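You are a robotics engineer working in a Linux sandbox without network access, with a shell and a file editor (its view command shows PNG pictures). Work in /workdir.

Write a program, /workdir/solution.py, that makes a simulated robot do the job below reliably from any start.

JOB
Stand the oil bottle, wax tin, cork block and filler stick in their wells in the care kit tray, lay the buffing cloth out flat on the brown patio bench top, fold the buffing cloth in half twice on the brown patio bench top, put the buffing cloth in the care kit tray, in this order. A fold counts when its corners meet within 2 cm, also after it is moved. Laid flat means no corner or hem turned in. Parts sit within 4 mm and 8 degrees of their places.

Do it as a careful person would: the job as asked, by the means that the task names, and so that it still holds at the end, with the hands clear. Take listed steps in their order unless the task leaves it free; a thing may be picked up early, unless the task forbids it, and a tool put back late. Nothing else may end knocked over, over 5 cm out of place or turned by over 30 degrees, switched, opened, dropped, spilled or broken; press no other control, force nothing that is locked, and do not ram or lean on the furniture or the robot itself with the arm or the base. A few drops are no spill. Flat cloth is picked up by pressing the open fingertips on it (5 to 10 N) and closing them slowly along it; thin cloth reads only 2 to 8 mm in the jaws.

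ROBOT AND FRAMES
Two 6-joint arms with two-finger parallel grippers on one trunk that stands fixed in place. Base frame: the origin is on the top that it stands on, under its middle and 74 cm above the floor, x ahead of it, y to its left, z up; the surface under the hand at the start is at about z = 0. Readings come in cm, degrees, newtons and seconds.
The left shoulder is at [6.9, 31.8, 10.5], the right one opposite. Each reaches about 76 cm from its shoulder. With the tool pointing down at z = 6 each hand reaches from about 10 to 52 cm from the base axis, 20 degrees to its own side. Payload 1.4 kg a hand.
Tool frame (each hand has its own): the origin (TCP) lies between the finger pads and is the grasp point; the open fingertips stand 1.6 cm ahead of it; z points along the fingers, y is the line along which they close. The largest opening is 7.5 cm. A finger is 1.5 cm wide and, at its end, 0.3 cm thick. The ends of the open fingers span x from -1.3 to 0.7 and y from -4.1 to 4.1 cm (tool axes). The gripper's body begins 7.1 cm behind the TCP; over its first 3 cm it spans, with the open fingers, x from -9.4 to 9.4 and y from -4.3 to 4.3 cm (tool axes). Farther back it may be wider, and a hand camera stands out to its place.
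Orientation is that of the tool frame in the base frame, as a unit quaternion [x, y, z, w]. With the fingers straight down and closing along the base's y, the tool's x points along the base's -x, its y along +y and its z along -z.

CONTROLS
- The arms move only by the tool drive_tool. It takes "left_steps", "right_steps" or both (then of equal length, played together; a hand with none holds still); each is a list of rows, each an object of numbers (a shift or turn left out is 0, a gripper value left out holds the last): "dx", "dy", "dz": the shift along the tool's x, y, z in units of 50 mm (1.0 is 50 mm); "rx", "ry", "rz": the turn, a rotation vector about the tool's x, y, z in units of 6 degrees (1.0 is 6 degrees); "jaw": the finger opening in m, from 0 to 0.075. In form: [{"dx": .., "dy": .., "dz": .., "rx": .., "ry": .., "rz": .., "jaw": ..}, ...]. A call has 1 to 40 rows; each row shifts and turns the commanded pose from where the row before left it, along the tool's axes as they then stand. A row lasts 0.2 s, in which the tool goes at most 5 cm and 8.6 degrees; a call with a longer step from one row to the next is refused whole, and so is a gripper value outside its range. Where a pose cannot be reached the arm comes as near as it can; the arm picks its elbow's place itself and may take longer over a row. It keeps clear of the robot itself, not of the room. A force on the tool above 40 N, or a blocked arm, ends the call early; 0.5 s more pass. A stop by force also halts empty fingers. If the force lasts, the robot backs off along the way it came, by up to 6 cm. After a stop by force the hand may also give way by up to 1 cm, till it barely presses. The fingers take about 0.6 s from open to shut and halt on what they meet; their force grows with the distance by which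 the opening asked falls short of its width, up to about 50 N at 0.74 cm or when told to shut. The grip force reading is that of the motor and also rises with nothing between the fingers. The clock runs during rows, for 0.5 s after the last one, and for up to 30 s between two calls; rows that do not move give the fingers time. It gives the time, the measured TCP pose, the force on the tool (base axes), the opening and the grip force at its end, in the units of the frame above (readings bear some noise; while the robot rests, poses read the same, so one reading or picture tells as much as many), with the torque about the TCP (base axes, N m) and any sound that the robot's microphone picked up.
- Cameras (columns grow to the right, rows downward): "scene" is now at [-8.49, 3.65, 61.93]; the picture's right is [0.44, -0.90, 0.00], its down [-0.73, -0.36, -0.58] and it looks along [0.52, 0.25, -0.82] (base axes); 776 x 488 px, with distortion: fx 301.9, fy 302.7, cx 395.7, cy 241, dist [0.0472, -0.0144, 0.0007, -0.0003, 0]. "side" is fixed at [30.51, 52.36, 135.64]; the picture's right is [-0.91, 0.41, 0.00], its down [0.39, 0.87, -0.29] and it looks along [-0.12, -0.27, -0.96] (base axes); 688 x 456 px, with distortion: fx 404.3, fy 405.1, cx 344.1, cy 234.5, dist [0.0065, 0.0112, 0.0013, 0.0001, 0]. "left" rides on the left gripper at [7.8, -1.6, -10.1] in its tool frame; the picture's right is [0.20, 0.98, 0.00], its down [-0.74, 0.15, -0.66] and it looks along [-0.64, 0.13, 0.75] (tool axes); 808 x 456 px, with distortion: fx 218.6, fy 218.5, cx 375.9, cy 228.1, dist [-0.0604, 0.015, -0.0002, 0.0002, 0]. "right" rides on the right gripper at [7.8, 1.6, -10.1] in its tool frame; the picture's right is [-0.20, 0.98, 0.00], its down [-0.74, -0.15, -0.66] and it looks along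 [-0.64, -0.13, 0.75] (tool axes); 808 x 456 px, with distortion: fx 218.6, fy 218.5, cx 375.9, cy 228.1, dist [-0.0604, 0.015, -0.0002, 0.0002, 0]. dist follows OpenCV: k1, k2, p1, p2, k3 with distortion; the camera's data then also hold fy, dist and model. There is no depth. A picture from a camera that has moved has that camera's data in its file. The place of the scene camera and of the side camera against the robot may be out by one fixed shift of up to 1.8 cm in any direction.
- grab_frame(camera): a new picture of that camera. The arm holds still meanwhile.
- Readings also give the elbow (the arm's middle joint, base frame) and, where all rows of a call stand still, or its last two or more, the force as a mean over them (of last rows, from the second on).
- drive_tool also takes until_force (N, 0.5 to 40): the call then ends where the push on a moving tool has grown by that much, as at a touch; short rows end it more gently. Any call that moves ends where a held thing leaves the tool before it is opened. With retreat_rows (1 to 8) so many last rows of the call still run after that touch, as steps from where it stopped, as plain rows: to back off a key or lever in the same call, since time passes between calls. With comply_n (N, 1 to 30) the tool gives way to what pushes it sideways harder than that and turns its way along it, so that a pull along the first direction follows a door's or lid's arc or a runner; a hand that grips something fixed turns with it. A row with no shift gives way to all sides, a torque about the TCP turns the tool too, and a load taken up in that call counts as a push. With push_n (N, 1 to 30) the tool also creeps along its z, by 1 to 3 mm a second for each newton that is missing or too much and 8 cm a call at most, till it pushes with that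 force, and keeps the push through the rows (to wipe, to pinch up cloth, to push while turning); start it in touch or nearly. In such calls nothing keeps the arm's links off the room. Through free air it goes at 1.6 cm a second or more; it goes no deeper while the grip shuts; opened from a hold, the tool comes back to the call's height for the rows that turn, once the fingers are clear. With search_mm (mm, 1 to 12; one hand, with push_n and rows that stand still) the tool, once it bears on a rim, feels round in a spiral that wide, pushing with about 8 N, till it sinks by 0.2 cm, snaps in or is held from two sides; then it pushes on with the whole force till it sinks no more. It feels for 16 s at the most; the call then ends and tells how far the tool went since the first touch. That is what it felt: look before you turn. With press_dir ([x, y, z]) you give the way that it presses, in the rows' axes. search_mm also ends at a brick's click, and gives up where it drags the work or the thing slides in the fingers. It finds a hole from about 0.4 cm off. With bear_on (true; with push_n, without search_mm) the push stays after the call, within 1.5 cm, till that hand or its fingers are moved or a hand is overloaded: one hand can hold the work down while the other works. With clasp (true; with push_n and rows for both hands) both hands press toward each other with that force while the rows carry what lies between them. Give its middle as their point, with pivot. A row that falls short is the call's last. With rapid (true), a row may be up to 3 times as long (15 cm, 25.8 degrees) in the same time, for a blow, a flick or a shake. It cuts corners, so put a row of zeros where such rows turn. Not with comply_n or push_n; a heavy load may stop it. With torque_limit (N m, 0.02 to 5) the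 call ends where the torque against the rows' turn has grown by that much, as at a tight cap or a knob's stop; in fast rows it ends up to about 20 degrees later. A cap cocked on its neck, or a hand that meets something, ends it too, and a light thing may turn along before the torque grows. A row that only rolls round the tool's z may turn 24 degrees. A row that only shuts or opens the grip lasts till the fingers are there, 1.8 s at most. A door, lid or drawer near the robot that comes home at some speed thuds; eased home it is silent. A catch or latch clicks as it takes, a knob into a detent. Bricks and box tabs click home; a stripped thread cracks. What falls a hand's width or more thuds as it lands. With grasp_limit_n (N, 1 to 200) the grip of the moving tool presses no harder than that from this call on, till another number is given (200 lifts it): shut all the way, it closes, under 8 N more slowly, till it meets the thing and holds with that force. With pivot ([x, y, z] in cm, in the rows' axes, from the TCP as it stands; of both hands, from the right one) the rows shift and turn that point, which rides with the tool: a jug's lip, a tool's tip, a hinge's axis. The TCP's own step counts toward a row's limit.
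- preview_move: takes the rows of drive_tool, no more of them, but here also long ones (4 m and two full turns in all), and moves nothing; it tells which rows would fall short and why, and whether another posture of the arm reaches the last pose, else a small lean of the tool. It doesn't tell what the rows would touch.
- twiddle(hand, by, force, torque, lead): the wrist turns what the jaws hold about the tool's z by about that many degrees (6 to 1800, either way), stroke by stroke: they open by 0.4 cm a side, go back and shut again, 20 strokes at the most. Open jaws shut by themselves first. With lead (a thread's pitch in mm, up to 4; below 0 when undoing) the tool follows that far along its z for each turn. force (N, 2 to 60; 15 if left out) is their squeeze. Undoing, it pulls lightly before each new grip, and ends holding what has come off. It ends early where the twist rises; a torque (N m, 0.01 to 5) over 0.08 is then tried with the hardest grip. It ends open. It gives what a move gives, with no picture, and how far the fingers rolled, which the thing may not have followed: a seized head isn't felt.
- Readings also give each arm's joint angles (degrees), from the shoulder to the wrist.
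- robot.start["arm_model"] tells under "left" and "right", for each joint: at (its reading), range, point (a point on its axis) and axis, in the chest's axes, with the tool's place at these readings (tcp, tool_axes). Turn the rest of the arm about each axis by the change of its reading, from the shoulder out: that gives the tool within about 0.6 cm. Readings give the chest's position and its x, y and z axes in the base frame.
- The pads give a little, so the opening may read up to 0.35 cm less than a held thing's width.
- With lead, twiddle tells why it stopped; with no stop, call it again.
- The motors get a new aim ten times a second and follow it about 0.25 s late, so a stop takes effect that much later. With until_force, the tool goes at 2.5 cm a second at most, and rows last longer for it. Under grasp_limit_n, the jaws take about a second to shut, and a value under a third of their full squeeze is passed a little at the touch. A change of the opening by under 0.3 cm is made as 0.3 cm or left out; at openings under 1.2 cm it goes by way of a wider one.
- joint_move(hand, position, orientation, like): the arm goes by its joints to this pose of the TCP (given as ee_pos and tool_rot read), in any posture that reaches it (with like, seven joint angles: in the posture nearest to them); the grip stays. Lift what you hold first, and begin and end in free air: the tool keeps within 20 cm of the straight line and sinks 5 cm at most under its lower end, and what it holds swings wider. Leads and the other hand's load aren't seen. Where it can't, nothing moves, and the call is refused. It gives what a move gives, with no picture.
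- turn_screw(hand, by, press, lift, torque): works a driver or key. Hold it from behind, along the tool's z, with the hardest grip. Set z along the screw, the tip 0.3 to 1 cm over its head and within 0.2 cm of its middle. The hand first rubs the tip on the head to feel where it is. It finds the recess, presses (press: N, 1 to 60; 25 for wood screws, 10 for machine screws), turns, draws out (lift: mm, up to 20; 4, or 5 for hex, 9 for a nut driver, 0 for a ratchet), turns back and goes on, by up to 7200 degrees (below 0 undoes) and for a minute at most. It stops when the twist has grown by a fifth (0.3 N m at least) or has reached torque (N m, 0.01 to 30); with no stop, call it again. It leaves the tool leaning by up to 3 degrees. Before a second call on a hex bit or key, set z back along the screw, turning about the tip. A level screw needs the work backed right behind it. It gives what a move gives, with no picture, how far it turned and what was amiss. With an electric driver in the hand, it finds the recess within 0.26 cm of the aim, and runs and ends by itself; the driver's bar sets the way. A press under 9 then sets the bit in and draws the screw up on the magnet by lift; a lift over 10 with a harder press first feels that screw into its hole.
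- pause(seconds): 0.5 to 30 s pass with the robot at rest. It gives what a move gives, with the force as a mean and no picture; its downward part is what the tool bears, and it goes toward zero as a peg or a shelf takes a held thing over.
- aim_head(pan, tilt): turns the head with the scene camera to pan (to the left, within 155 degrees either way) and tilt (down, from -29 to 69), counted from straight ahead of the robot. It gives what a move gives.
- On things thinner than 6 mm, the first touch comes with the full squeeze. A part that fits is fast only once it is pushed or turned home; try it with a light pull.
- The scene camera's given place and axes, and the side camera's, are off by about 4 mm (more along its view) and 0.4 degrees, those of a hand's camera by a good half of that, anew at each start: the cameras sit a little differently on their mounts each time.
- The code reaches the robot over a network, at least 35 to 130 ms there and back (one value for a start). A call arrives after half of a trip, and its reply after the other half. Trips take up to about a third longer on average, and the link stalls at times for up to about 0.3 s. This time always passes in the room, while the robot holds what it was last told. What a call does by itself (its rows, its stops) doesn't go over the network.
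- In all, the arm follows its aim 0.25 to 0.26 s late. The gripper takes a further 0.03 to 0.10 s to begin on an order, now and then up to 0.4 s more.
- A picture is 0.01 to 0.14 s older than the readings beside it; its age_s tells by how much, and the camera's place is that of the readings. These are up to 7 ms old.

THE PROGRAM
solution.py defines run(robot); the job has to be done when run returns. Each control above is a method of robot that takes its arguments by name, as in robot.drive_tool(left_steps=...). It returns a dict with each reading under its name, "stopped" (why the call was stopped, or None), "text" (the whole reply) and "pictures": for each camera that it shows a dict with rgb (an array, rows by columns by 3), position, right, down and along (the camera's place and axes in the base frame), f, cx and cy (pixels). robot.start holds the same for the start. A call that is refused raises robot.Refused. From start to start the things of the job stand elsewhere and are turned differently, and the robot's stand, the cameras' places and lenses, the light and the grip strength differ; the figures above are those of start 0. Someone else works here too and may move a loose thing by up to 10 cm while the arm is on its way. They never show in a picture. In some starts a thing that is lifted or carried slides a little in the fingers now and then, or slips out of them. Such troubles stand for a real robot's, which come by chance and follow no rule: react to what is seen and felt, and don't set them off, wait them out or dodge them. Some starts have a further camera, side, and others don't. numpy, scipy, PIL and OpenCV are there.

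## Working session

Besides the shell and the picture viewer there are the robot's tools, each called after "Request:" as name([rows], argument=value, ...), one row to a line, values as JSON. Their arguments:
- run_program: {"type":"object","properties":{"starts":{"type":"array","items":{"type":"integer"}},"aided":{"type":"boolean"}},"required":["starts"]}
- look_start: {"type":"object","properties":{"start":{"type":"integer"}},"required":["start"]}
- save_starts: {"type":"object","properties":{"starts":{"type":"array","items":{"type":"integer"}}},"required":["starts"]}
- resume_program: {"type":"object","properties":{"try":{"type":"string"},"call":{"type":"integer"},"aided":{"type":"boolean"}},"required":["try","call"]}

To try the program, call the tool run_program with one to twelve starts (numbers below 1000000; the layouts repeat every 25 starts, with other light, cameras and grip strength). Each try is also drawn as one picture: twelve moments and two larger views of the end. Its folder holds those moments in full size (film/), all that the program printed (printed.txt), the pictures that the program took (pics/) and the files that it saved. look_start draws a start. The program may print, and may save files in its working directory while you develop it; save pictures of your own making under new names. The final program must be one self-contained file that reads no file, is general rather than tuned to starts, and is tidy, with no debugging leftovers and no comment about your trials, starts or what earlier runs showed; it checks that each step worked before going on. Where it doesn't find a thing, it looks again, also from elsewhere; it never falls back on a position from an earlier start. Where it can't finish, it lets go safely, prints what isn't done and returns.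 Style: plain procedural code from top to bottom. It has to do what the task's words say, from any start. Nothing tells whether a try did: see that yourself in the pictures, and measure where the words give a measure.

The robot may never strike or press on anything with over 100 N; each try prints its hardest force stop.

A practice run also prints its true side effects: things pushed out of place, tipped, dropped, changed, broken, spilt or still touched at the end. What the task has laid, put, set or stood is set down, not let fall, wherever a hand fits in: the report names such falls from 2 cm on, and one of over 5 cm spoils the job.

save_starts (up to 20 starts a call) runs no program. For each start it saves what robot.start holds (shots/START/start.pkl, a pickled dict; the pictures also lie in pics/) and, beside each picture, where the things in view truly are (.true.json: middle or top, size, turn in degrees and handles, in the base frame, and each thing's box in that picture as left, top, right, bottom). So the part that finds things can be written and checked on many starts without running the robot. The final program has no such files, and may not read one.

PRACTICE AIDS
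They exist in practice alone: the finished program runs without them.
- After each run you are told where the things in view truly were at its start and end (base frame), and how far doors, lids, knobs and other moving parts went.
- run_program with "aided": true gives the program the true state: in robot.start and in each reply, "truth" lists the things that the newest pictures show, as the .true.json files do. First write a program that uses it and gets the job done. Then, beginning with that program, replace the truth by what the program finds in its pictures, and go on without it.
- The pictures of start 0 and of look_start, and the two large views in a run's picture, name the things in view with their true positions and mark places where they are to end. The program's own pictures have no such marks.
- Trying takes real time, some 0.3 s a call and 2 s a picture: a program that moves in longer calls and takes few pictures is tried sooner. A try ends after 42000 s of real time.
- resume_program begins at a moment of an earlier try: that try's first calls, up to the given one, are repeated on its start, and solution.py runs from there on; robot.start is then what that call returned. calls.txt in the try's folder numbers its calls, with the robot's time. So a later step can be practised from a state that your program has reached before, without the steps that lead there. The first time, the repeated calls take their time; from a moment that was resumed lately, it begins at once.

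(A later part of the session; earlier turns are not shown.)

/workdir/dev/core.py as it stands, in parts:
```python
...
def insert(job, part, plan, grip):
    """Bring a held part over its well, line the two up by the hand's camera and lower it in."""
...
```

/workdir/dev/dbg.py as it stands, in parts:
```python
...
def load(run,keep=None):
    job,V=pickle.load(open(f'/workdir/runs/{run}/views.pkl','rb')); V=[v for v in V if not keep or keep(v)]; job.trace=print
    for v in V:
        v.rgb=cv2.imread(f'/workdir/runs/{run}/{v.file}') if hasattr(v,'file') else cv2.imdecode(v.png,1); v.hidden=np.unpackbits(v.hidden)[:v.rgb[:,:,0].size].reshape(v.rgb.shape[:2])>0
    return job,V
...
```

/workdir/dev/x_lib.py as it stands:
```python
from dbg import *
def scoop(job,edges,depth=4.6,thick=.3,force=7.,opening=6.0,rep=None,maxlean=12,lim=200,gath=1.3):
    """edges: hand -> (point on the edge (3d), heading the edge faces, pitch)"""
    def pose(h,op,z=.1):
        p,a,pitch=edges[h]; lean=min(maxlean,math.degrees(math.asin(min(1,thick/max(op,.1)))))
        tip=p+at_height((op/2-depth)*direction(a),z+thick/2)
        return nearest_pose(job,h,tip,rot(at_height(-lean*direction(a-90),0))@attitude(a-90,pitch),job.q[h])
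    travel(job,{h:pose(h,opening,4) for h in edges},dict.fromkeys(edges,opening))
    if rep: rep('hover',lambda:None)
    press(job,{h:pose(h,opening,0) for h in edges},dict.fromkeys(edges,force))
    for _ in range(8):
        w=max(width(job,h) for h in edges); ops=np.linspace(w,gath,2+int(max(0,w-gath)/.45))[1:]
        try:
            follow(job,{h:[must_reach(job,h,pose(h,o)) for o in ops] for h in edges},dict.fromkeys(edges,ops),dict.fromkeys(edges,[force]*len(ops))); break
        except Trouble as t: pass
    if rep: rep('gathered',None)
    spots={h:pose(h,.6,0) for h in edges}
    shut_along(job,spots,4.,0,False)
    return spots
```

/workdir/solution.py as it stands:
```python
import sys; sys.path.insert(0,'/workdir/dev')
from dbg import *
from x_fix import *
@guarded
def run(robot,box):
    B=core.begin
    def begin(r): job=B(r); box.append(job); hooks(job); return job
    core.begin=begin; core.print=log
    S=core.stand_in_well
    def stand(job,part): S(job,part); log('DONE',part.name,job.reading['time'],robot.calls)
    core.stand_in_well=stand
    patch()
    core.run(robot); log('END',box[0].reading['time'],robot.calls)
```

```bash
cd /workdir && cat dev/src/70_cloth.py dev/src/72_pinch.py
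```

```text
# --------------------------------------------------------------------------- seeing the cloth


def yellowness(view):
    """Near 1 on the cloth, near 0 on wood and on white."""
    r, g, b = cv2.split(smooth(view, 0.7))
    return np.clip((g - b - 0.39 * (r - b)) / (g + b + 12) / 0.16, 0, 1) * (r > 0.9 * g)


def cloth_hue(view):
    """Like yellowness, but for close views, in which the cloth turns pale where it is seen at a slant."""
    r, g, b = cv2.split(smooth(view, 0.7))
    hue, sure = (g - b) / (np.abs(r - b) + 6), yellowness(view) > 0.9
    return np.clip(1 + (hue - (np.median(hue[sure]) if sure.any() else 0.7)) / 0.24, 0, 1) * (g - b > 0.14 * (g + b))


def cloth_shape(job, view, z=0.2, cell=0.2):
    """The largest yellow patch, the tin aside, mapped on the level z, or None. Its outline runs anticlockwise."""
    tin = PARTS[1]
    hide_part(view, tin, seat_pose(job, tin))
    ground = grid_points((-25, 75), (-75, 100), cell, z)
    yellow = sample(yellowness(view) * ~view.hidden, project(view, ground))
    mask = cv2.morphologyEx((yellow > 0.5).astype(np.uint8), cv2.MORPH_OPEN, np.ones((3, 3)))
    _, patches = cv2.connectedComponents(cv2.morphologyEx(mask, cv2.MORPH_CLOSE, np.ones((5, 5))))
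    areas = np.bincount(patches.ravel(), ((yellow > 0.85) * (patches > 0)).ravel()) * cell ** 2
    if areas.max() < 30:
        return None
    contour = cv2.findContours((patches == areas.argmax()).astype(np.uint8), cv2.RETR_EXTERNAL, cv2.CHAIN_APPROX_NONE)[0][0]
    mask = cv2.drawContours(np.zeros_like(mask), [contour], 0, 1, -1)
    points = ground[mask > 0][:, :2]
    return SimpleNamespace(outline=ground[contour[:, 0, 1], contour[:, 0, 0], :2], points=points, middle=points.mean(0),
                           cover=len(points) * (cell / CLOTH_SIDE) ** 2, cell=cell, origin=ground[0, 0, :2], level=z,
                           depth=cv2.distanceTransform(mask, cv2.DIST_L2, 5) * cell)


def depth_in(shape, points):
    """How far points lie inside the shape's outline."""
    return sample(shape.depth, ((points - shape.origin) / shape.cell)[..., ::-1])


def see_cloth(job):
    """Get the arms out of the way and look for the cloth: on the bench first, then to the sides."""
    park(job)
    shape = cloth_shape(job, look_towards(job, (36, -18)))
    if shape and shape.middle[1] < 25:
        return shape
    travel(job, {"left": rest_pose(job, "left", 0)})
    for place in ((10, 60), (30, 40), (30, -45)):
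        shape = cloth_shape(job, look_towards(job, place))
        if shape:
            return shape
    raise Trouble("the cloth isn't in sight")


def bench_edge(job):
    """The x at which the reddish bench top ends ahead of the robot."""
    park(job)
    view, ground = look_towards(job, (36, -18)), grid_points((45, 75), (-36, -6), 0.25)
    r, g, _ = cv2.split(smooth(view, 1.0))
    redness = np.median(sample(np.log((r + 3) / (g + 3)), project(view, ground)), axis=1)
    return ground[4 + np.argmax(redness[:-8] - redness[8:]), 0, 0]


def hem_pixels(view, yellow, points, normals, reach):
    """Which of these points of an outline have the cloth's edge within reach along their normals, and the edge's pixels."""
    pixels = project(view, points[:, None] + np.linspace(-reach, reach, 41)[:, None] * normals[:, None])
    inside = sample(yellow, pixels) > 0.5
    found = visible(view, pixels).all(1) & inside[:, :2].all(1) & ~inside[:, -2:].any(1)
    return found, project(view, points + ((inside.mean(1) - 0.5) * 2 * reach)[:, None] * normals)[found]


def aim_by_cloth(job, hand, shape):
    """Correct where the fingertips are reckoned to be, by the cloth's outline in the hand's picture."""
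    job.errors[hand][6:9] -= job.aim[hand]
    job.aim[hand] = np.zeros(3)
    view, tip = look(job, hand), tip_of(tool(job, hand))
    reckoned, yellow, change = view.pose, cloth_hue(view), np.zeros(6)
    along = np.roll(shape.outline, -4, 0) - np.roll(shape.outline, 4, 0)
    normals = np.c_[along[:, 1], -along[:, 0], np.zeros(len(along))] / (np.linalg.norm(along, axis=1)[:, None] + 1e-9)
    points = np.c_[shape.outline, np.full(len(along), shape.level)]
    near = np.flatnonzero(np.linalg.norm(points - tip, axis=1) < 27)[::4]
    for reach in (2.4, 1.4, 1.0):
        found, pixels = hem_pixels(view, yellow, points[near], normals[near], reach)
        if found.sum() < 8:
            return
        seen, facing = points[near[found]], normals[near[found]]

        def misfit(change):
            view.pose = nudge(reckoned, change)
            off = ((on_plane(view, pixels, shape.level) - seen) * facing).sum(1)
            return np.r_[off / (0.15 + np.linalg.norm(seen - tip, axis=1) / 70), change / (0.5, 0.5, 0.2, 0.3, 0.3, 0.5)]

        change = least_squares(misfit, change, loss="soft_l1", max_nfev=15).x
        view.pose = nudge(reckoned, change)
    job.aim[hand] = at_height(compose(view.pose, compose(invert(reckoned), (tip, np.eye(3))))[0] - tip, 0)
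    job.errors[hand][6:9] += job.aim[hand]
    job.trace("aim", hand, job.aim[hand], change[2:], found.sum(), round(np.median(np.abs(misfit(change))), 1))


def cloth_reach(job, hand, line):
    """How far the cloth reaches to the left and to the right of a line through the fingertips, by the hand's camera."""
    view, frame = look(job, hand), (at_height(tip_of(tool(job, hand)), 0.2), rot_z(line))
    band, yellow = grid_points((0, 4), (8, 23), 0.1) * (1 if hand == "left" else -1, 1, 1), cloth_hue(view)
    inside = [sample(yellow, project(view, place_points(frame, band * (1, side, 1)))) > 0.5 for side in (1, -1)]
    return [8 + 0.1 * np.median(np.cumprod(rows | np.roll(rows, -6, 1) & (np.arange(rows.shape[1]) < 140), 1).sum(1)) for rows in inside]


def sharp_corners(outline, most=125):
    """Indices of the points where an outline turns a corner of at most so many degrees."""
    ahead, behind = np.roll(outline, -18, 0) - outline, np.roll(outline, 18, 0) - outline
    angles = np.degrees(np.arctan2(ahead[:, 0] * behind[:, 1] - ahead[:, 1] * behind[:, 0], (ahead * behind).sum(1))) % 360
    angles += np.arange(len(angles)) * 1e-6
    least = np.min([np.roll(angles, shift) for shift in range(-15, 16)], axis=0)
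    return np.flatnonzero((angles == least) & (angles < most))


def stretches(outline, corners, first, way):
    """Stretches of an outline from one of its corners, one way round: where each ends, how far it bows, and if at a corner."""
    order = (first + way * np.arange(len(outline) // 2)) % len(outline)
    points = outline[order] - outline[first]
    lengths = np.linalg.norm(points, axis=1) + 1e-9
    inward = way * np.tril(points[:, None, 0] * points[:, 1] - points[:, None, 1] * points[:, 0]) / lengths[:, None]
    bows = np.maximum(-inward, inward / 2).max(1)
    ends = {*np.flatnonzero(np.isin(order, corners)), *(np.argmax(lengths > length) for length in (21, 24.5, 28, 31.5))}
    return [(outline[order[end]], bows[end], order[end] in corners) for end in ends if 19 < lengths[end] < CLOTH_SIDE + 3]


def four_sides(shape):
    """The quadrilateral that fits a shape: its corners, anticlockwise from the far left, the sides that follow them,
    how much cloth is missing at each corner, and how far the far side is shifted to the left against the near one."""
    centre, size, angle = cv2.minAreaRect(shape.outline.astype(np.float32))
    corners = cv2.boxPoints((centre, size, angle)).astype(float)
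    turn = wrap(angle, 90)
    corners = corners[np.argsort([(heading(corner - centre) - turn) % 360 for corner in corners])]
    for band in (4.0, 2.0, 1.2):
        lines = []
        for a, b in zip(corners, np.roll(corners, -1, 0)):
            along, out = (shape.outline - a) @ unit(b - a) / norm(b - a), (shape.outline - a) @ direction(heading(b - a) - 90)
            points = shape.outline[(np.abs(along - 0.5) < 0.42) & (np.abs(out) < band)]
            dx, dy, x, y = cv2.fitLine(np.r_[points, [a, b]].astype(np.float32), cv2.DIST_L1, 0, 0.01, 0.01).ravel()
            lines.append((-dy, dx, dy * x - dx * y))
        crossings = np.cross(np.roll(lines, 1, 0), lines)
        corners = crossings[:, :2] / crossings[:, 2:]
    tips = np.array([shape.outline[np.argsort(shape.outline @ unit(shape.middle - corner))[:3]].mean(0) for corner in corners])
    return SimpleNamespace(corners=corners, sides=np.linalg.norm(np.roll(corners, -1, 0) - corners, axis=1),
                           gaps=np.linalg.norm(shape.points - corners[:, None], axis=-1).min(1),
                           shear=(norm(tips[0] - tips[2]) - norm(tips[1] - tips[3])) / math.sqrt(2))
# --------------------------------------------------------------------------- pinching the cloth


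def pinch_pose(job, hand, point, yaw, room=1.2):
    """The most upright clear pose, short of a straight arm, with level fingertips on a point and the tool turned to a heading."""
    level, options = float(ground_level(job, at_height(point, 0))), []
    for pitch in range(-36, 41, 4):
        poses = [tip_pose(at_height(point, level + z), attitude(yaw, pitch)) for z in (0, 4)]
        joints = [joints_for(job, hand, pose, 6) for pose in poses]
        if all(q is not None for q in joints):
            options.append((abs(pitch - 1) + max(0, STRETCHED - joints[0][2]), poses))
    return next((poses[0] for _, poses in sorted(options, key=lambda option: option[0]) if clearance(job, hand, poses, 5).min() > room), None)


def pinch_near(job, hand, shape, target, yaw, margin, skews):
    """The cost and pose of the best pinch near a point of the outline, with both fingertips well on the cloth.

    skews gives the cost of each turn of the tool away from the heading yaw.
    """
    points = shape.points[np.linalg.norm(shape.points - target, axis=1) < 8]
    options = []
    for skew, cost in skews.items():
        across = direction(yaw + skew + 90) * PINCH_OPENING / 2
        fits = np.min([depth_in(shape, points + side * across) for side in (-1, 0, 1)], axis=0) > margin
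        if fits.any():
            point = points[np.argmin(np.linalg.norm(points - target, axis=1) + 100 * ~fits)]
            pose = pinch_pose(job, hand, point, yaw + skew)
            if pose:
                failures = sum(norm(point - spot) < 2.5 for spot in job.failed_spots)
                options.append((cost + norm(point - target) + 5 * (1 + pose[1][2, 2]) + 4 * failures, pose))
    return min(options, key=lambda option: option[0], default=(math.inf, None))


def yaw_of(pose):
    return wrap(heading(pose[1][:, 1]) - 90)


def bear_down(job, spots, forces, heights=(), shares=(0.6, 1)):
    """Bring the fingertips down at these poses through these heights and press with growing shares of these forces."""
    follow(job, {hand: [must_reach(job, hand, above(pose, z)) for z in (*heights, *[0.1] * len(shares))] for hand, pose in spots.items()},
           forces={hand: np.r_[np.zeros(len(heights)), shares] * forces[hand] for hand in spots})


def press(job, spots, forces):
    """Settle just over these poses, then put the fingertips down and press with these forces."""
    come_to(job, {hand: above(pose, 1.6) for hand, pose in spots.items()})
    bear_down(job, spots, forces, (1.2, 0.7, 0.3, 0.1), (0.2, 0.5, 0.8, 1))


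def shut_along(job, spots, force, opening, pressed=True):
    """Close the pressed fingertips slowly to an opening; should a call be stopped, press again and go on."""
    for _ in range(8):
        try:
            if not pressed:
                bear_down(job, spots, dict.fromkeys(spots, force))
            steps = 1 + int(max(width(job, hand) - opening for hand in spots) / 0.45)
            return set_jaws(job, {hand: np.linspace(width(job, hand), opening, steps + 1)[1:] if opening else [0] * 3
                                  for hand in spots}, grasp_limit_n=200)
        except Trouble:
            pressed = False


def pinch(job, spots, force=7.0, gathered=1.3):
    """Press the open fingertips on the cloth at these poses and close them along it, easing off for the last squeeze."""
    press(job, spots, dict.fromkeys(spots, force))
    shut_along(job, spots, force, gathered)
    shut_along(job, spots, 4.0, 0, False)


def holds_cloth(job, hand):
    return 0.185 < width(job, hand) < 3


def let_go(job, hands, opening=PINCH_OPENING, rise=6.0):
    """Open the fingers and lift them off the cloth."""
    set_jaws(job, {hand: [opening] for hand in hands})
    carry(job, {hand: [tip_of(tool(job, hand)) + rise * UP] for hand in hands}, step=2)


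def stroke(job, spots, shifts, jaws=None, force=3.0, rise=6.0):
    """Press the fingertips lightly on the cloth at these poses and slide them along the bench."""
    paths = {}
    for hand, pose in spots.items():
        poses = [pose] + [nearest_pose(job, hand, tip_of(pose) + at_height(share * shifts[hand], 0.1), pose[1], job.q[hand])
                          for share in np.linspace(0.2, 1, 5)]
        last = np.argmin(np.r_[clearance(job, hand, poses[1:], PINCH_OPENING + 0.5), 0] > 0.9)
        paths[hand] = [must_reach(job, hand, poses[min(k, last)]) for k in range(1, 6)]
    follow(job, paths, jaws, dict.fromkeys(paths, [force] * 5))
    carry(job, {hand: [tip_of(tool(job, hand)) + rise * UP] for hand in spots}, step=2)


def hover(job, shape, spots, opening):
    """Take the hands over poses on the cloth, and let their cameras correct their aim by its shape, if that is given."""
    travel(job, {hand: above(pose, 4) for hand, pose in spots.items()}, dict.fromkeys(spots, opening))
    if shape:
        note(job, job.robot.pause(seconds=0.5))
        for hand in spots:
            aim_by_cloth(job, hand, shape)


def take(job, shape, spots, aim=True):
    """Pinch the cloth at these poses; a hand that comes up empty tries again a little further in."""
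    job.failed_spots += [tip_of(pose)[:2] for pose in spots.values()]
    hover(job, shape if aim else None, spots, PINCH_OPENING)
    for attempt in range(1, 4):
        pinch(job, spots)
        spots = {hand: (pose[0] + at_height(0.6 * unit(shape.middle - tip_of(pose)[:2]), 0), pose[1])
                 for hand, pose in spots.items() if not holds_cloth(job, hand)}
        if not spots:
            return
        let_go(job, spots, PINCH_OPENING + 0.4 * attempt, 3.5)
    raise Trouble("the fingers don't get hold of the cloth")


def landing_pose(job, hand, point, yaw):
    """A clear pose with level fingertips on a point, turned from this heading by as little as the arm needs."""
    for turn in sorted(range(-112, 113, 8), key=abs):
        pose = pinch_pose(job, hand, point, yaw + turn, 1.5)
        if pose:
            return pose
    raise Trouble(f"the {hand} hand can't get down at {np.round(point, 1)}")


def lay_start(landing, way, height, swing=0.0):
    """Where the fingertips wait before they lay the cloth along a way that ends at the landing pose."""
    return tip_of(landing) + at_height(swing * unit(way) - way, height + swing / 4)


def draw_down(job, landings, way, height, swing=0.0, profile=SWOOP):
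    """Draw the hanging cloth down along the bench; a swing back first makes its lower edge land further behind."""
    shares, levels = np.array(profile)
    curve = np.c_[np.outer(shares - 1, way), np.maximum(levels * height, 1.5)]
    lengths = np.r_[0, np.cumsum(np.linalg.norm(np.diff(curve, axis=0), axis=1))]
    marks = np.r_[np.arange(0 if swing else 2, lengths[-1] - 4, 3.9), lengths[-1] - np.array([3.5, 1.6, 0.5, 0])]
    offsets = [at_height(share * swing * unit(way) - way, height + swing / 4) for share in (0.62, 0.24) if swing]
    offsets += list(np.array([np.interp(marks, lengths, values) for values in curve.T]).T)
    paths = {}
    for hand, landing in landings.items():
        start, paths[hand] = tool(job, hand), [job.q[hand]]
        for offset, share in zip(offsets, np.clip((np.arange(len(offsets)) - 1) / (len(offsets) - 4), 0, 1)):
            pose = nearest_pose(job, hand, tip_of(landing) + offset, blend(start, landing, share)[1], paths[hand][-1])
            paths[hand].append(must_reach(job, hand, pose))
    follow(job, {hand: path[1:] for hand, path in paths.items()})


def put_cloth_down(job):
    """After a mishap, lower what the hands may still hold, beside the tray or where they are, and get them clear."""
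    for _ in range(4):
        tips = {hand: tip_of(tool(job, hand)) for hand in HANDS}
        high = {hand: tip for hand, tip in tips.items() if width(job, hand) < 3 and tip[2] > 6}
        try:
            if high:
                middle = np.mean(list(high.values()), axis=0)
                shift = at_height((36, -20) if len(high) == 2 or "right" in high else (30, left_lane(job) - 8), middle[2]) - middle
                shift *= middle[1] < 40
                carry(job, {hand: [tip + shift, at_height(tip + shift, 4)] for hand, tip in high.items()},
                      {hand: attitude(bearing(hand, tip + shift), 20) for hand, tip in high.items()})
            low = [hand for hand in HANDS if width(job, hand) < 3 or tip_of(tool(job, hand))[2] < 3]
            return let_go(job, low) if low else None
        except Trouble:
            pass
    set_jaws(job, {hand: [PINCH_OPENING] for hand in HANDS})
```

```bash
cd /workdir && cat dev/src/74_flatten.py dev/src/76_fold.py dev/src/90_run.py
```

```text
# --------------------------------------------------------------------------- laying the cloth out


def left_lane(job):
    """The y along which the left hand works beside the tray."""
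    return min(place_points(job.tray, box_corners((-16.5, 16.5), (-12.8, 12.8), (0,)))[:, 1].min() - 6, -3.0)


def hem_place(job, hand, outward, apart):
    """Where a hand ends up that lays the cloth outward, as far as the left arm reaches, or inward."""
    lane = left_lane(job)
    far = ARM_BASE["left"][0] + math.sqrt(56.5 ** 2 - min(45.0, ARM_BASE["left"][1] - lane) ** 2)
    return np.array([far if outward else 21.5, lane - apart * (hand == "right")])


def round_base(hand, radius, angle, z):
    return at_height(ARM_BASE[hand][:2] + radius * direction(angle), z)


def draw_out(job, shape):
    """Lift the cloth by an outlying tip and draw it out along the bench; gives the way that its tail points."""
    options = []
    for tip, hand in itertools.product(shape.outline[sharp_corners(shape.outline, 150)], HANDS):
        yaw = bearing(hand, tip) + wrap(heading(tip - shape.middle) - bearing(hand, tip), 180)
        cost, pose = pinch_near(job, hand, shape, tip, yaw, 1.6, {skew: abs(skew) / 30 for skew in range(-75, 76, 25)})
        options.append((cost - norm(tip - shape.middle) + 4 * (hand == "left"), hand, pose))
    _, hand, pose = min(options, key=lambda option: option[0], default=(0, None, None))
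    if not pose:
        raise Trouble("the cloth is out of reach")
    take(job, shape, {hand: pose}, aim=False)
    head = np.array((20, -22) if hand == "left" else (24, -36))
    way, landing = head - (53, left_lane(job) - 1), landing_pose(job, hand, head, bearing(hand, head))
    start, finish = bearing(hand, pose[0]), lay_start(landing, way, 47)
    carry(job, {hand: [at_height(tip_of(pose), 20), round_base(hand, 29, start, 55)]}, {hand: attitude(start, 20)}, 3.5)
    arc = [easy_pose(job, hand, round_base(hand, 28, angle, 56), pitch=60) for angle in np.linspace(start, bearing(hand, finish), 4)[1:]]
    follow(job, joint_paths(job, {hand: arc}))
    carry(job, {hand: [finish]}, {hand: landing[1]})
    note(job, job.robot.pause(seconds=2))
    draw_down(job, {hand: landing}, way, 47)
    let_go(job, [hand])
    return -unit(way)


def skew_costs(job, hand, outward):
    """The drawback of each turn of the jaws against the hem: askew they hold badly, and one that the arm
    can't keep till the end twists the corner."""
    skews = np.arange(-105 if hand == "left" else -45, 106, 15)
    kept = np.array([skew for skew in skews if pinch_pose(job, hand, hem_place(job, hand, outward, 31), skew, 1.5)] + [360])
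    return {skew: 1.2 * abs(math.sin(math.radians(2 * skew))) + abs(skew) / 150 + np.abs(kept - skew).min() / 14 for skew in skews}


def plan_lay(job, shape, ends, skews):
    """How the left and the right hand take the cloth at two points of its outline and which way they lay it, or None."""
    yaw = wrap(heading(ends[0] - ends[1]) - 90)
    outward = (shape.middle - ends[0]) @ direction(yaw) < 0
    if abs(yaw) > 120:
        return None
    costs, poses = zip(*(pinch_near(job, hand, shape, end, yaw, 1.2, skews[hand, outward]) for hand, end in zip(HANDS, ends)))
    if not all(poses) or any(arm_gap(job, {hand: must_reach(job, hand, raised(job, hand, pose, height))
                                           for hand, pose in zip(HANDS, poses)}) < 3 for height in (0, 13)):
        return None
    return SimpleNamespace(cost=sum(costs) + (not outward), spots=dict(zip(HANDS, poses)), yaw=yaw, outward=outward, ends=ends)


def choose_hold(job, shape, trail):
    """The plan to lift the cloth by a corner that has trailed, and as much of a hem beside it as lies open; or None."""
    edge, holds, best = shape.outline, [], (-math.inf, None)
    corners = sharp_corners(edge, 135)
    skews = {key: skew_costs(job, *key) for key in itertools.product(HANDS, (True, False))}
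    for first, way in itertools.product(corners, (1, -1)):
        lag = (edge[corners] @ trail).max() - edge[first] @ trail
        for end, bow, at_corner in stretches(edge, corners, first, way):
            length = norm(end - edge[first])
            merit = min(length, CLOTH_SIDE) - 1.2 * max(0, lag - 2) - 2.5 * max(0, bow - 0.9 - 0.04 * length) + 5 * (at_corner and length > 31)
            holds += [(merit + 4 * (length < 31), (edge[first], end)), (merit, (end, edge[first]))]
    for merit, ends in sorted(holds, key=lambda hold: -hold[0]):
        plan = plan_lay(job, shape, ends, skews) if merit - 6 > max(best[0], -5) else None
        if plan and merit - plan.cost > best[0]:
            best = merit - plan.cost, plan
    job.trace("hold", round(best[0], 1))
    return best[1]


def hands_apart(job):
    return norm(tip_of(tool(job, "left")) - tip_of(tool(job, "right")))


def stretch(job):
    """Draw the right hand away till the taut cloth holds it back; gives the distance between the hands."""
    tip, apart = tip_of(tool(job, "right")), hands_apart(job)
    for extra in np.arange(1.5, 1.25 * CLOTH_SIDE - apart, 1.5):
        carry(job, {"right": [tip - (0, extra, 0)]})
        if apart + extra - hands_apart(job) > 1.3:
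            break
    return hands_apart(job)


def lay_out(job, shape, plan):
    """Lift the cloth with both hands, stretch it and draw it down on the bench; gives the way that its tail points."""
    def landings(apart):
        return {hand: landing_pose(job, hand, hem_place(job, hand, plan.outward, apart), yaw_of(plan.spots[hand]) - plan.yaw) for hand in HANDS}

    take(job, shape, plan.spots)
    start, height, swing, profile = (24, 33, 11, SWOOP) if plan.outward else (job.edge + 1.5, 36.5, 0, DRAG)
    way = np.array([hem_place(job, "left", plan.outward, 0)[0] - start, 0])
    spots, routes = landings(max(hands_apart(job) - 1, 17)), {}
    carry(job, {hand: [at_height(tip_of(tool(job, hand)), 13)] for hand in HANDS})
    for hand in HANDS:
        first, last = tip_of(tool(job, hand)), lay_start(spots[hand], way, height, swing)
        routes[hand] = [at_height((first + last) / 2, 27), last]
    carry(job, routes, {hand: spots[hand][1] for hand in HANDS})
    spots = landings(stretch(job) - 0.3)
    job.trace("apart", round(hands_apart(job), 1), [(round(wrap(yaw_of(plan.spots[h]) - plan.yaw)), round(yaw_of(spots[h]))) for h in HANDS])
    draw_down(job, spots, way, height, swing, profile)
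    bear_down(job, spots, dict.fromkeys(HANDS, 3.0), (0.8, 0.3), (0.2, 0.5, 0.8, 1))
    # The inner fingers stay put while the outer ones spread the corners.
    spread = {hand: spots[hand][1][:2, 1] * np.clip(spots[hand][1][:2, 1] @ (2 * np.sign(way[0]), side), -2.4, 2.4)
              for hand, side in zip(HANDS, (1.2, -2.4))}
    stroke(job, spots, spread, dict.fromkeys(HANDS, np.linspace(1.3, PINCH_OPENING + 0.5, 5)))
    return -unit(way)


def draw_diagonal(job, shape, quad, first):
    """Hold the cloth at both ends of a diagonal and draw these apart: right over a corner that is bent, else till it is square."""
    ends = dict(zip(HANDS, (first, first + 2)))
    ways = {hand: unit(quad.corners[end] - shape.middle) for hand, end in ends.items()}
    spots = {hand: landing_pose(job, hand, quad.corners[end] - 5.5 * ways[hand], bearing(hand, quad.corners[end])) for hand, end in ends.items()}
    bent = [hand for hand, end in ends.items() if quad.gaps[end] > BENT_GAP]
    hover(job, shape if first else None, spots, 1.3)
    for hand in bent:
        press(job, spots, {**dict.fromkeys(HANDS, 7.0), hand: 2.0})
        stroke(job, {hand: spots[hand]}, {hand: 5.8 * ways[hand]}, force=2.0, rise=2.5)
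        glide(job, {hand: [above(pose, 2.5)] for hand, pose in spots.items()})
    if not bent:
        wanted = hands_apart(job) + 0.7 * abs(quad.shear - WANTED_SHEAR) + 0.3
        press(job, spots, dict.fromkeys(HANDS, 2.5))
        for extra in np.arange(0.5, 3.6, 0.3):
            job.trace("  pull", round(extra, 1), round(hands_apart(job) - wanted, 2))
            if hands_apart(job) > wanted:
                break
            follow(job, {hand: [must_reach(job, hand, nearest_pose(job, hand, tip_of(pose) + at_height(extra * ways[hand], 0.1), pose[1], job.q[hand]))]
                         for hand, pose in spots.items()}, forces=dict.fromkeys(HANDS, [2.5]))
        carry(job, {hand: [tip_of(tool(job, hand)) + 5 * UP] for hand in HANDS}, step=2)


def turn_round(job, shape, turn):
    """Turn the cloth where it lies by about a right angle, so that other corners come to the bench's edge."""
    touch = 9 * direction(90 - turn / 2)
    slide(job, shape.middle, np.array([37.0, -22.0]), turn, {"left": touch, "right": -touch}, 0, 5.0)


def spread_square(shape):
    """The quadrilateral of a cloth that is spread out and lies square to the robot, else None."""
    quad = four_sides(shape) if shape.cover > 0.93 else None
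    fits = quad and 32 < quad.sides.min() and quad.sides.max() < 38 and abs(wrap(heading(quad.corners[0] - quad.corners[1]))) < 15
    return quad if fits else None


def lay_flat(job):
    """Lift and lay the cloth, each time by corners that trailed the time before, till it is seen to lie flat and square.

    A corner that is tucked under is made to trail over the bench's edge, which hooks it out.
    """
    trail, smoothed, best, stalls = np.zeros(2), 0, 0.0, 0
    for _ in range(40):
        try:
            shape = see_cloth(job)
            job.hook("flat", shape)
            best, stalls = (shape.cover, 0) if shape.cover > best + 0.03 else (best, stalls + 1)
            quad = spread_square(shape)
            if quad:
                gap, worst, askew = quad.gaps.max(), quad.gaps.argmax(), quad.shear - WANTED_SHEAR
                if gap < BENT_GAP and shape.cover > 0.99 and quad.sides.min() > 34 and abs(askew) < 0.45 + 0.15 * smoothed:
                    return shape
                if smoothed < (2 if gap > BENT_GAP else 5) and gap < TUCKED_GAP:
                    smoothed += 1
                    draw_diagonal(job, shape, quad, worst % 2 if gap > BENT_GAP else int(askew > 0))
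                    continue
                if gap > BENT_GAP:
                    trail = np.array([-1.0, 0.0])
                    if worst in (1, 2):
                        job.trace("turn tuck")
                        turn_round(job, shape, -85 if worst == 1 else 85)
                        shape = see_cloth(job)
                        job.hook("turned", shape)
            elif stalls >= 3 and 0.42 < shape.cover and best < 0.93:
                trail, best = np.zeros(2), 0.0
                job.trace("turn round")
                turn_round(job, shape, -80)
                continue
            smoothed, plan = 0, choose_hold(job, shape, trail) if shape.middle[1] < 25 else None
            if plan:
                job.trace("lay", np.array(plan.ends).round().tolist(), round(plan.yaw), plan.outward)
            trail = lay_out(job, shape, plan) if plan else draw_out(job, shape)
            job.failed_spots = []
        except Trouble as trouble:
            job.trace("TROUBLE", trouble)
            put_cloth_down(job)
    raise Trouble("the cloth doesn't come to lie flat")
# --------------------------------------------------------------------------- folding and stowing the cloth


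def facing_side(shape, angle):
    """The middle of a four-sided shape's side that faces most nearly a heading, that of the side opposite, and
    the heading which the first one faces."""
    corners = four_sides(shape).corners
    middles = (corners + np.roll(corners, -1, 0)) / 2
    side = np.argmax([unit(middles[k] - middles[k - 2]) @ direction(angle) for k in range(4)])
    return middles[side], middles[side - 2], heading(middles[side] - middles[side - 2])


def centre_on(job, shape, spots, line, opening):
    """Hover over poses on a line across the cloth; gives them shifted to where it reaches equally far on both sides."""
    hover(job, shape, spots, opening)
    centred = {}
    for hand, (position, axes) in spots.items():
        left, right = cloth_reach(job, hand, line)
        across = at_height(direction(line + 90), 0)
        shift = (tip_of(tool(job, hand)) - tip_of(spots[hand])) @ across + (left - right) / 2
        job.trace("  centre", hand, round(left, 1), round(right, 1), round(shift, 1))
        centred[hand] = position + across * shift * (abs(shift) < 1.2 and abs(left + right - CLOTH_SIDE) < 2), axes
    job.hook("centred")
    return centred


def take_loops(job, spots):
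    """Gather both layers of the halved cloth into a loop in each hand.

    That takes wide jaws, pressed hard. At the open side it takes two goes, with the left hand holding up the ridge between them.
    """
    left, right = ({hand: spots[hand]} for hand in HANDS)
    press(job, spots, dict.fromkeys(HANDS, 20.0))
    shut_along(job, spots, 20.0, 3.0)
    follow(job, {hand: [must_reach(job, hand, above(pose, z)) for z in (0.1, 0.3, 0.5, 0.6, 0.6)] for hand, pose in spots.items()})
    shut_along(job, {"left": above(left["left"], 0.5)}, 0.0, 0)
    follow(job, {"right": [must_reach(job, "right", above(right["right"], z)) for z in (0.1, 0.4, 1.0, 1.4)]})
    set_jaws(job, {"right": [WIDE_OPENING]})
    carry(job, {"left": [at_height(tip_of(left["left"]), LOOP_DEPTH)]}, step=1)
    pinch(job, right, 20.0, 1.6)


def check_halves(job, line):
    """The cloth has to slope down from the fingers equally far on both sides of a line."""
    note(job, job.robot.pause(seconds=0.5))
    reach = np.array([cloth_reach(job, hand, line) for hand in HANDS])
    job.trace("  tent", reach.round(1).tolist())
    job.hook("tent")
    if np.abs(reach[:, 0] - reach[:, 1]).max() > 1.9:
        raise Trouble("the cloth isn't held by its middle")


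def drape(job, spots, line, lane, leans, sag=0.0):
    """Lift the cloth by the line between two pinches till its halves hang together beyond the bench's edge, and draw it in.

    The tools lean to the right, by the second of the leans at the edge; the right hand keeps lower by sag.
    """
    first, apart = tip_of(spots["left"])[:2], norm((tip_of(spots["left"]) - tip_of(spots["right"]))[:2])
    start, edge, (lean, steep) = np.array([46.0, lane]), job.edge, leans

    def move(stops):
        routes = {hand: [] for hand in HANDS}
        for (point, z, share, tilt), hand in itertools.product(stops, HANDS):
            angle = line + share * (-89 - line)
            leaning = rot(at_height(tilt * direction(angle), 0))
            tip = at_height(point, z) + (hand == "right") * (at_height((apart + 0.3 + 0.7 * share) * direction(angle), 0) - sag * leaning[:, 2])
            routes[hand].append(nearest_pose(job, hand, tip, leaning @ rot_z(angle - line) @ spots[hand][1], job.q[hand]))
        follow(job, joint_paths(job, routes, 2), apart=-1.5)

    if not all(holds_cloth(job, hand) for hand in HANDS):
        raise Trouble("the fingers don't get hold of the cloth's middle")
    move([(first, 7 + sag / 2, 0, 0)])
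    check_halves(job, line)
    move([(first + way * (start - first), z, share, share * lean) for way, z, share in ((0, 11, 0.2), (0.1, 15, 0.5), (0.3, 19, 0.8), (1, 20, 1))])
    move([((edge + 1.5, lane), 20, 1, steep)])
    note(job, job.robot.pause(seconds=1))
    job.hook("hang")
    move([((x, lane), z, 1, tilt) for x, z, tilt in ((edge + 1.5, 11, steep), (edge - 4, 10, steep), (edge - 21, 9, lean), (29, 4.5 + sag / 2, lean))])
    set_jaws(job, dict.fromkeys(HANDS, [PINCH_OPENING]))
    carry(job, {hand: [tip_of(tool(job, hand)) + (0, side, 5), tip_of(tool(job, hand)) + (3, 4 * side, 9)]
                for hand, side in zip(HANDS, (1, -1))}, step=2)


def see_fold(job, length, excess=2.2, gap=2.5):
    """Look at the folded cloth, which has to be a rectangle of that length, without layers that stand out."""
    shape = see_cloth(job)
    job.hook("fold", shape)
    quad = four_sides(shape)
    off = np.sort(quad.sides) - (FOLDED_SIDE, FOLDED_SIDE, length, length)
    if off.min() < -3 or off.max() > excess or quad.gaps.max() > gap:
        raise Trouble("the fold has come out askew")
    return shape


def fold_once(job, shape):
    """Fold the flat cloth by the middles of its side hems; the fold ends up towards the robot."""
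    for _ in range(4):
        left, right, angle = facing_side(shape, 90)
        line = angle - 180
        spots = {"left": pinch_pose(job, "left", left + 1.6 * direction(line), line),
                 "right": pinch_pose(job, "right", right - 1.6 * direction(line), angle)}
        if all(spots.values()):
            break
        way = np.array([job.edge - 24, left_lane(job) - 15]) - shape.middle
        slide(job, shape.middle, shape.middle + way + unit(way), -wrap(angle, 90),
              {hand: 9 * unit(way) + side * 9 * direction(angle) for hand, side in zip(HANDS, (1, -1))}, 0, 4.0)
        shape = see_cloth(job)
        job.hook("moved", shape)
    else:
        raise Trouble("the cloth is out of reach")
    spots = centre_on(job, shape, spots, line, RIDGE_OPENING)
    # Bearing down draws the far-stretched left arm back a little.
    spots["left"] = nudge(spots["left"], (0.45, 0, 0, 0, 0, 0))
    pinch(job, spots)
    drape(job, spots, line, left_lane(job), (30, 30))
    return see_fold(job, CLOTH_SIDE + 0.7)


def slide(job, start, goal, turn, touches, opening, force):
    """Press fingertips on the cloth at these offsets from a point, and slide that to a goal with a turn.

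    The hands draw apart a little on the way, which keeps the cloth taut.
    """
    def pose(hand, yaw, pitch, share, z=0.1):
        point = start + share * (goal - start) + rot_z(share * turn)[:2, :2] @ touches[hand] * (1 + 0.12 * share ** 0.7)
        axes = attitude(yaw + (share - 0.5) * turn)
        return nearest_pose(job, hand, at_height(point, z), rot(-pitch * rot_z(bearing(hand, point))[:, 1]) @ axes)

    def options(hand):
        for offset, pitch in itertools.product(range(-60, 61, 30), (0, 20)):
            yaw = bearing(hand, tip_of(pose(hand, 0, 0, 0.5))) + offset
            poses = [pose(hand, yaw, pitch, share) for share in (0, 0.5, 1)]
            twist = max(abs(wrap(yaw_of(p) - yaw - share * turn)) for p, share in zip(poses, (-0.5, 0, 0.5)))
            merit = min(3, clearance(job, hand, poses, opening + 1).min()) - twist / 8 - pitch / 60 - abs(offset) / 600
            yield SimpleNamespace(hand=hand, merit=merit, stance=(hand, yaw, pitch), joints=[must_reach(job, hand, p) for p in poses])

    def merit(choice):
        return sum(option.merit for option in choice) + min(
            4, *(arm_gap(job, {**job.q, **{option.hand: option.joints[k] for option in choice}}) for k in range(3)))

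    stances = {option.hand: option.stance for option in max(itertools.product(*map(options, touches)), key=merit)}
    shares = eased(max(3, norm(goal - start) + 0.22 * abs(turn)) / 1.5 + 1)
    travel(job, {hand: pose(*stance, 0, 3.5) for hand, stance in stances.items()}, dict.fromkeys(stances, opening))
    press(job, {hand: pose(*stance, 0) for hand, stance in stances.items()}, dict.fromkeys(stances, force))
    follow(job, {hand: [must_reach(job, hand, pose(*stance, share)) for share in shares] for hand, stance in stances.items()},
           forces=dict.fromkeys(stances, [force] * len(shares)))
    carry(job, {hand: [tip_of(tool(job, hand)) + 6 * UP] for hand in stances}, step=2)


def fold_again(job, shape):
    """Turn the halved cloth till both hands can get at its middle, and fold it there."""
    fold, hems, angle = facing_side(shape, 180)
    for _ in range(3):
        if abs(wrap(angle - 115)) < 7:
            break
        slide(job, (fold + hems) / 2, np.array([37.0, -21.0]), 1.05 * wrap(115 - angle),
              {hand: 3 * direction(angle) + 12 * direction(angle + side) for hand, side in zip(HANDS, (-90, 90))}, 0, 5.0)
        shape = see_fold(job, CLOTH_SIDE + 0.7)
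        fold, hems, angle = facing_side(shape, 125)
    line = wrap(angle - 180)
    spots = {"left": tip_pose(at_height(fold + 1.4 * direction(line), 0), attitude(line, 30)),
             "right": tip_pose(at_height(hems - 2.0 * direction(line), 0.4), attitude(line, -39))}
    # Bearing down hard shifts the hands a little towards the robot.
    spots = {hand: nudge(pose, (*0.25 * direction(line + 90), 0, 0, 0, 0)) for hand, pose in centre_on(job, shape, spots, line, WIDE_OPENING).items()}
    take_loops(job, spots)
    job.hook("shut")
    drape(job, spots, line, -13.0, (40, 60), LOOP_DEPTH)
    return see_fold(job, FOLDED_SIDE, 5.1, 3.0)


def fold_cloth(job):
    """Lay the cloth flat and fold it twice; a fold that goes wrong is begun again from the flat cloth."""
    job.edge = bench_edge(job)
    for _ in range(5):
        shape = lay_flat(job)
        try:
            return fold_again(job, fold_once(job, shape))
        except Trouble as trouble:
            job.trace("TROUBLE", trouble)
            problem = trouble
            put_cloth_down(job)
    raise Trouble(problem)


def pinch_fold(job, hand, point, angle):
    """Pinch a fold that faces a heading: one finger stays put on the cloth while the other scoops the fold up."""
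    def pose(opening, z=0.1):
        tip = point - (3.2 - opening / 2) * direction(angle)
        return nearest_pose(job, hand, at_height(tip, z + ground_level(job, at_height(tip, 0))), attitude(angle - 90))

    travel(job, {hand: pose(RIDGE_OPENING, 4)}, {hand: RIDGE_OPENING})
    press(job, {hand: pose(RIDGE_OPENING, 0)}, {hand: 7.0})
    for _ in range(6):
        openings = np.linspace(width(job, hand), 1.3, 2 + int(max(0, width(job, hand) - 1.3) / 0.45))[1:]
        try:
            follow(job, {hand: [must_reach(job, hand, pose(opening)) for opening in openings]}, {hand: openings}, {hand: [7.0] * len(openings)})
            break
        except Trouble:
            pass
    shut_along(job, {hand: pose(0.6, 0)}, 5.0, 0, False)
    if not holds_cloth(job, hand):
        raise Trouble("the fingers don't get hold of the folded cloth")


def stow(job, shape):
    """Turn the folded cloth's last fold towards the tray, and draw it by that fold over the wall into the bay."""
    angle, problem = 180.0, "it doesn't stay in the bay"
    for _ in range(8):
        try:
            if shape is None:
                park(job)
                view = look_towards(job, job.tray[0] - (0, 10, 0))
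                view.hidden = cv2.dilate(yellowness(view), np.ones((7, 7))) > 0.5
                follow_tray(job, view)
                shape = cloth_shape(job, view, 1.0) or see_cloth(job)
                job.hook("stow", shape)
            bay = compose(job.tray, (at_height(BAY_CENTRE, 0), np.eye(3)))
            if np.all(np.abs(place_points(invert(bay), np.c_[shape.outline, np.zeros(len(shape.outline))])[:, :2]) < np.add(BAY_HALF, 0.3)):
                return
            fold, hems, angle = facing_side(shape, angle)
            x, y, _ = place_points(invert(bay), at_height(fold, 0))
            wall, shape = -TRAY_HALF[1], None
            turn = wrap(heading(bay[1][:, 1]) - angle)
            if y < wall and (abs(turn) > 15 or abs(x) > 4 or y > wall - 2.5):
                slide(job, (fold + hems) / 2, place_points(bay, (0, wall - 13, 0))[:2], 1.12 * turn, {"right": np.zeros(2)}, 7.5, 6.0)
                angle += turn
                continue
            pinch_fold(job, "left", fold, angle)
            route = [(x, y - 2, 3.5)] + [(0, along, 7) for along in (wall - 1, wall + 8, 5) if along > y] + [(0, 8, 3)]
            carry(job, {"left": place_points(bay, route)}, {"left": bay[1] @ DOWN}, 2)
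            let_go(job, ["left"], 3.5)
        except Trouble as trouble:
            job.trace("TROUBLE", trouble)
            problem, shape = trouble, None
            let_go(job, [hand for hand in HANDS if tip_of(tool(job, hand))[2] < 10] or ["left"], 3.5)
    raise Trouble(problem)
# --------------------------------------------------------------------------- the job


def run(robot):
    job = begin(robot)
    undone = [f"stand the {part.name} in its well" for part in PARTS] + ["lay out and fold the cloth", "put the cloth in the tray"]
    try:
        rise_clear(job)
        calibrate(job)
        for part in PARTS:
            stand_in_well(job, part)
            undone.pop(0)
        shape = fold_cloth(job)
        undone.pop(0)
        stow(job, shape)
        undone.pop(0)
        park(job)
    except Trouble as trouble:
        print(f"Stopped: {trouble}. Not done: {'; '.join(undone)}.")
```

```bash
cd /workdir && cp dev/x_g1.py solution.py && echo "run='125_start130',call=7" > dev/queue.txt
```

```text
(no output)
```

Request:
resume_program(try="125_start130", call=357, aided=true)

```text
start 130: the program ran to its end; ended at 745 s after 49 calls; force stops 0; side effects: none; picture: runs/154_start130/film.png
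truly, at the start (base frame, cm): worktop oil bottle middle [50.2, 34.7, 5.2], turned 119.0 degrees; wax tin middle [39.8, -10.5, 1.9], turned -20.0 degrees; cork block middle [54.2, 0.0, 1.9], turned 137.0 degrees; filler stick middle [59.3, 22.9, 3.4], turned 0.0 degrees; buffing cloth middle [9.4, 66.1, 2.1], its own corners [[22.5, 68.5, 0.4], [10.2, 70.7, 0.1], [-3.1, 69.0, 0.1], [5.3, 56.1, 0.1]], 20% lying open; brown patio bench top top [27.0, -15.0, 0.0], turned -90.0 degrees; care kit tray top [28.6, 17.0, 0.6], turned -90.0 degrees; care kit tray middle [32.5, 17.0, 1.8], turned 90.0 degrees
truly, at the end (base frame, cm): worktop oil bottle middle [44.7, 8.1, 5.8], turned 55.0 degrees; wax tin middle [44.5, 14.8, 2.5], turned -19.0 degrees; cork block middle [44.6, 21.9, 2.5], turned -90.0 degrees; filler stick middle [44.7, 26.8, 4.0], turned -13.0 degrees; buffing cloth middle [46.2, -9.5, 1.2], its own corners [[55.8, -18.2, 0.1], [40.9, -4.4, 1.8], [40.5, -3.6, 1.6], [54.8, -22.0, 0.1]], 24% lying open; brown patio bench top top [27.0, -15.0, 0.0], turned -90.0 degrees; care kit tray top [28.6, 17.0, 0.6], turned -90.0 degrees; care kit tray middle [32.5, 17.0, 1.8], turned 90.0 degrees
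```

```bash
cd /workdir && cat runs/154_start130/log.txt && cat dev/raw.py && python3 - <<'E'
import sys; sys.path.insert(0,'dev')
from dbg import *
job,V=load('154_start130')
print([(i,v.cam,v.tag) for i,v in enumerate(V)])
E
```

```text
VARIANT run='125_start130',call=7
@0 fold call 1 t 678 open 0.52 cover 0.54 sides [36.2 18.1 36.4 17.9] gaps [0.2 0.3 0.7 0.5] pairs [ 0.4  0.7 34.7 35.  35.3 35.6] w [0.0, 0.0]
   C [[23.8, -35.0, 0.3], [55.7, -20.5, 0.3], [56.4, -20.6, 0.2], [24.1, -34.9, 0.1]]
aim left [-0.24 -0.28  0.  ] [-0.34  1.35 -0.05  0.05] 60 0.2
aim right [1.19 0.17 0.  ] [ 0.41  0.05  0.04 -0.02] 60 0.2
hover    A [ 23.8 -35.    0.3] B-A [ 0.3  0.1 -0.2] C [ 56.4 -20.6   0.2] D-C [-0.7  0.1  0.1] MAX 35.6 w [6.04, 6.04] tipR [ 54.6 -19.4   4.7] 
  press {'left': 7.0, 'right': 7.0} (array([-0.3,  0.3,  0.2]), [4.0, -2.5, 13.3]) (array([ 0. , -0.3, -0.1]), [-4.2, 1.6, 7.6])
gathered A [ 24.3 -33.6   0.3] B-A [ 0.3  0.  -0.2] C [ 56.9 -20.5   0.4] D-C [-0.7  0.   0.1] MAX 35.1 w [1.26, 1.24] tipR [ 53.1 -20.6   0.3] 
shut     A [ 24.4 -33.2   0.3] B-A [ 0.3  0.  -0.2] C [ 56.8 -20.4   0.4] D-C [-0.6  0.   0. ] MAX 34.8 w [0.46, 0.0] tipR [ 52.4 -20.6   0.3] 
lifted   A [ 24.4 -33.2   0.3] B-A [ 0.3  0.  -0.2] C [ 57.  -19.2   0.5] D-C [-0.8  0.2  0. ] MAX 35.5 w [0.46, 0.0] tipR [ 52.  -21.2   4.1] 
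hang     A [69.5 -9.2 -1.9] B-A [ 0.2  1.7 -0.4] C [ 63.8 -13.9  19.1] D-C [-0.2  0.1  1.1] MAX 24.1 w [0.43, 0.0] tipR [ 64.  -20.7  32.4] 
low      A [ 63.9 -15.2 -23.5] B-A [ 3.5 -0.2 -0.9] C [ 62.5 -15.9  -2.3] D-C [-0.4 -1.4  2.5] MAX 25.2 w [0.43, 0.0] tipR [ 64.2 -27.7  11.1] 
in       A [ 57.2 -16.8   0.1] B-A [ 0.1 -3.4  0.4] C [ 32.8 -17.7   0.1] D-C [-3.1 -0.8  0.1] MAX 27.7 w [0.33, 0.0] tipR [ 24.9 -28.    8.9] 
over     A [ 55.8 -18.2   0.1] B-A [-1.  -3.7  0. ] C [38.  -3.8  1.2] D-C [ 0.7 -0.8  0.6] MAX 24.7 w [0.32, 0.0] tipR [ 49.1 -16.9   6.5] 
placed   A [ 55.8 -18.2   0.1] B-A [-1.  -3.8  0. ] C [40.7 -3.5  1.7] D-C [ 0.3 -1.1  0.2] MAX 23.3 w [0.32, 0.0] tipR [ 51.8 -18.5   1.4] 
opened   A [ 55.8 -18.2   0.1] B-A [-1.  -3.8  0. ] C [40.5 -3.6  1.6] D-C [ 0.4 -0.8  0.2] MAX 23.4 w [5.98, 5.98] tipR [ 54.5 -18.5   1.5] 
off      A [ 55.8 -18.2   0.1] B-A [-1.  -3.8  0. ] C [40.5 -3.6  1.6] D-C [ 0.4 -0.8  0.2] MAX 23.4 w [5.98, 5.98] tipR [ 54.2 -22.5   9.7] 
@1 fold call 44 t 738 open 0.24 cover 0.25 sides [18.5 18.5 15.4 19.6] gaps [0.4 3.1 1.6 1.6] pairs [ 0.9  3.9 20.4 21.2 22.5 23.4] w [5.98, 5.98]
   C [[55.8, -18.2, 0.1], [40.9, -4.4, 1.8], [40.5, -3.6, 1.6], [54.8, -22.0, 0.1]]
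end      A [ 55.8 -18.2   0.1] B-A [-1.  -3.8  0. ] C [40.5 -3.6  1.6] D-C [ 0.4 -0.8  0.2] MAX 23.4 w [5.98, 5.98] tipR [ 16.8 -58.7  22.8] 
"""raw.py run tags cols scale [crop x0,y0,x1,y1]: the logged pictures as they are, true corners marked"""
from show import *
ims=[];lab=[]; tags=sys.argv[2].split(','); crop=eval(sys.argv[5]) if len(sys.argv)>5 else None
for d in sorted(sum([glob.glob(f'/workdir/runs/{r}*') for r in sys.argv[1].split(',')],[])):
    run=d.split('/')[-1]; job,V=load(run,lambda v:v.tag)
    for v in V:
        if v.tag and any(v.tag.startswith(t) for t in tags):
            im=v.rgb[:,:,::-1].copy(); t=v.truth.get('buffing cloth')
            for k,p in enumerate(t['own_corners']):
                c=tuple(int(x) for x in project(v,np.array(p,float))); cv2.circle(im,c,1,(0,0,255),-1); cv2.putText(im,str(k),(c[0]+5,c[1]),0,.35,(255,0,0),1)
            if crop: im=im[crop[1]:crop[3],crop[0]:crop[2]]
            else: im=cv2.resize(im,(776,460))
            ims.append(im); lab.append(run[9:]+' '+v.tag)
mont(ims,int(sys.argv[3]),float(sys.argv[4]),'/workdir/dev/m1.png',lab)
[(0, 'scene', 'fold0 0.52'), (1, 'left', ''), (2, 'right', ''), (3, 'scene', 'hover'), (4, 'right', 'hover'), (5, 'scene', 'gathered'), (6, 'right', 'gathered'), (7, 'scene', 'shut'), (8, 'right', 'shut'), (9, 'scene', 'lifted'), (10, 'right', 'lifted'), (11, 'scene', 'hang'), (12, 'right', 'hang'), (13, 'scene', 'low'), (14, 'right', 'low'), (15, 'scene', 'in'), (16, 'right', 'in'), (17, 'scene', 'over'), (18, 'right', 'over'), (19, 'scene', 'placed'), (20, 'right', 'placed'), (21, 'scene', 'opened'), (22, 'right', 'opened'), (23, 'scene', 'off'), (24, 'right', 'off'), (25, 'scene', 'fold1 0.24'), (26, 'scene', 'end'), (27, 'right', 'end'), (28, 'right', 'side')]
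```

```bash
cd /workdir/dev && python3 raw.py 154 hover,gathered,shut,lifted 2 0.9
```

```text
(no output)
```

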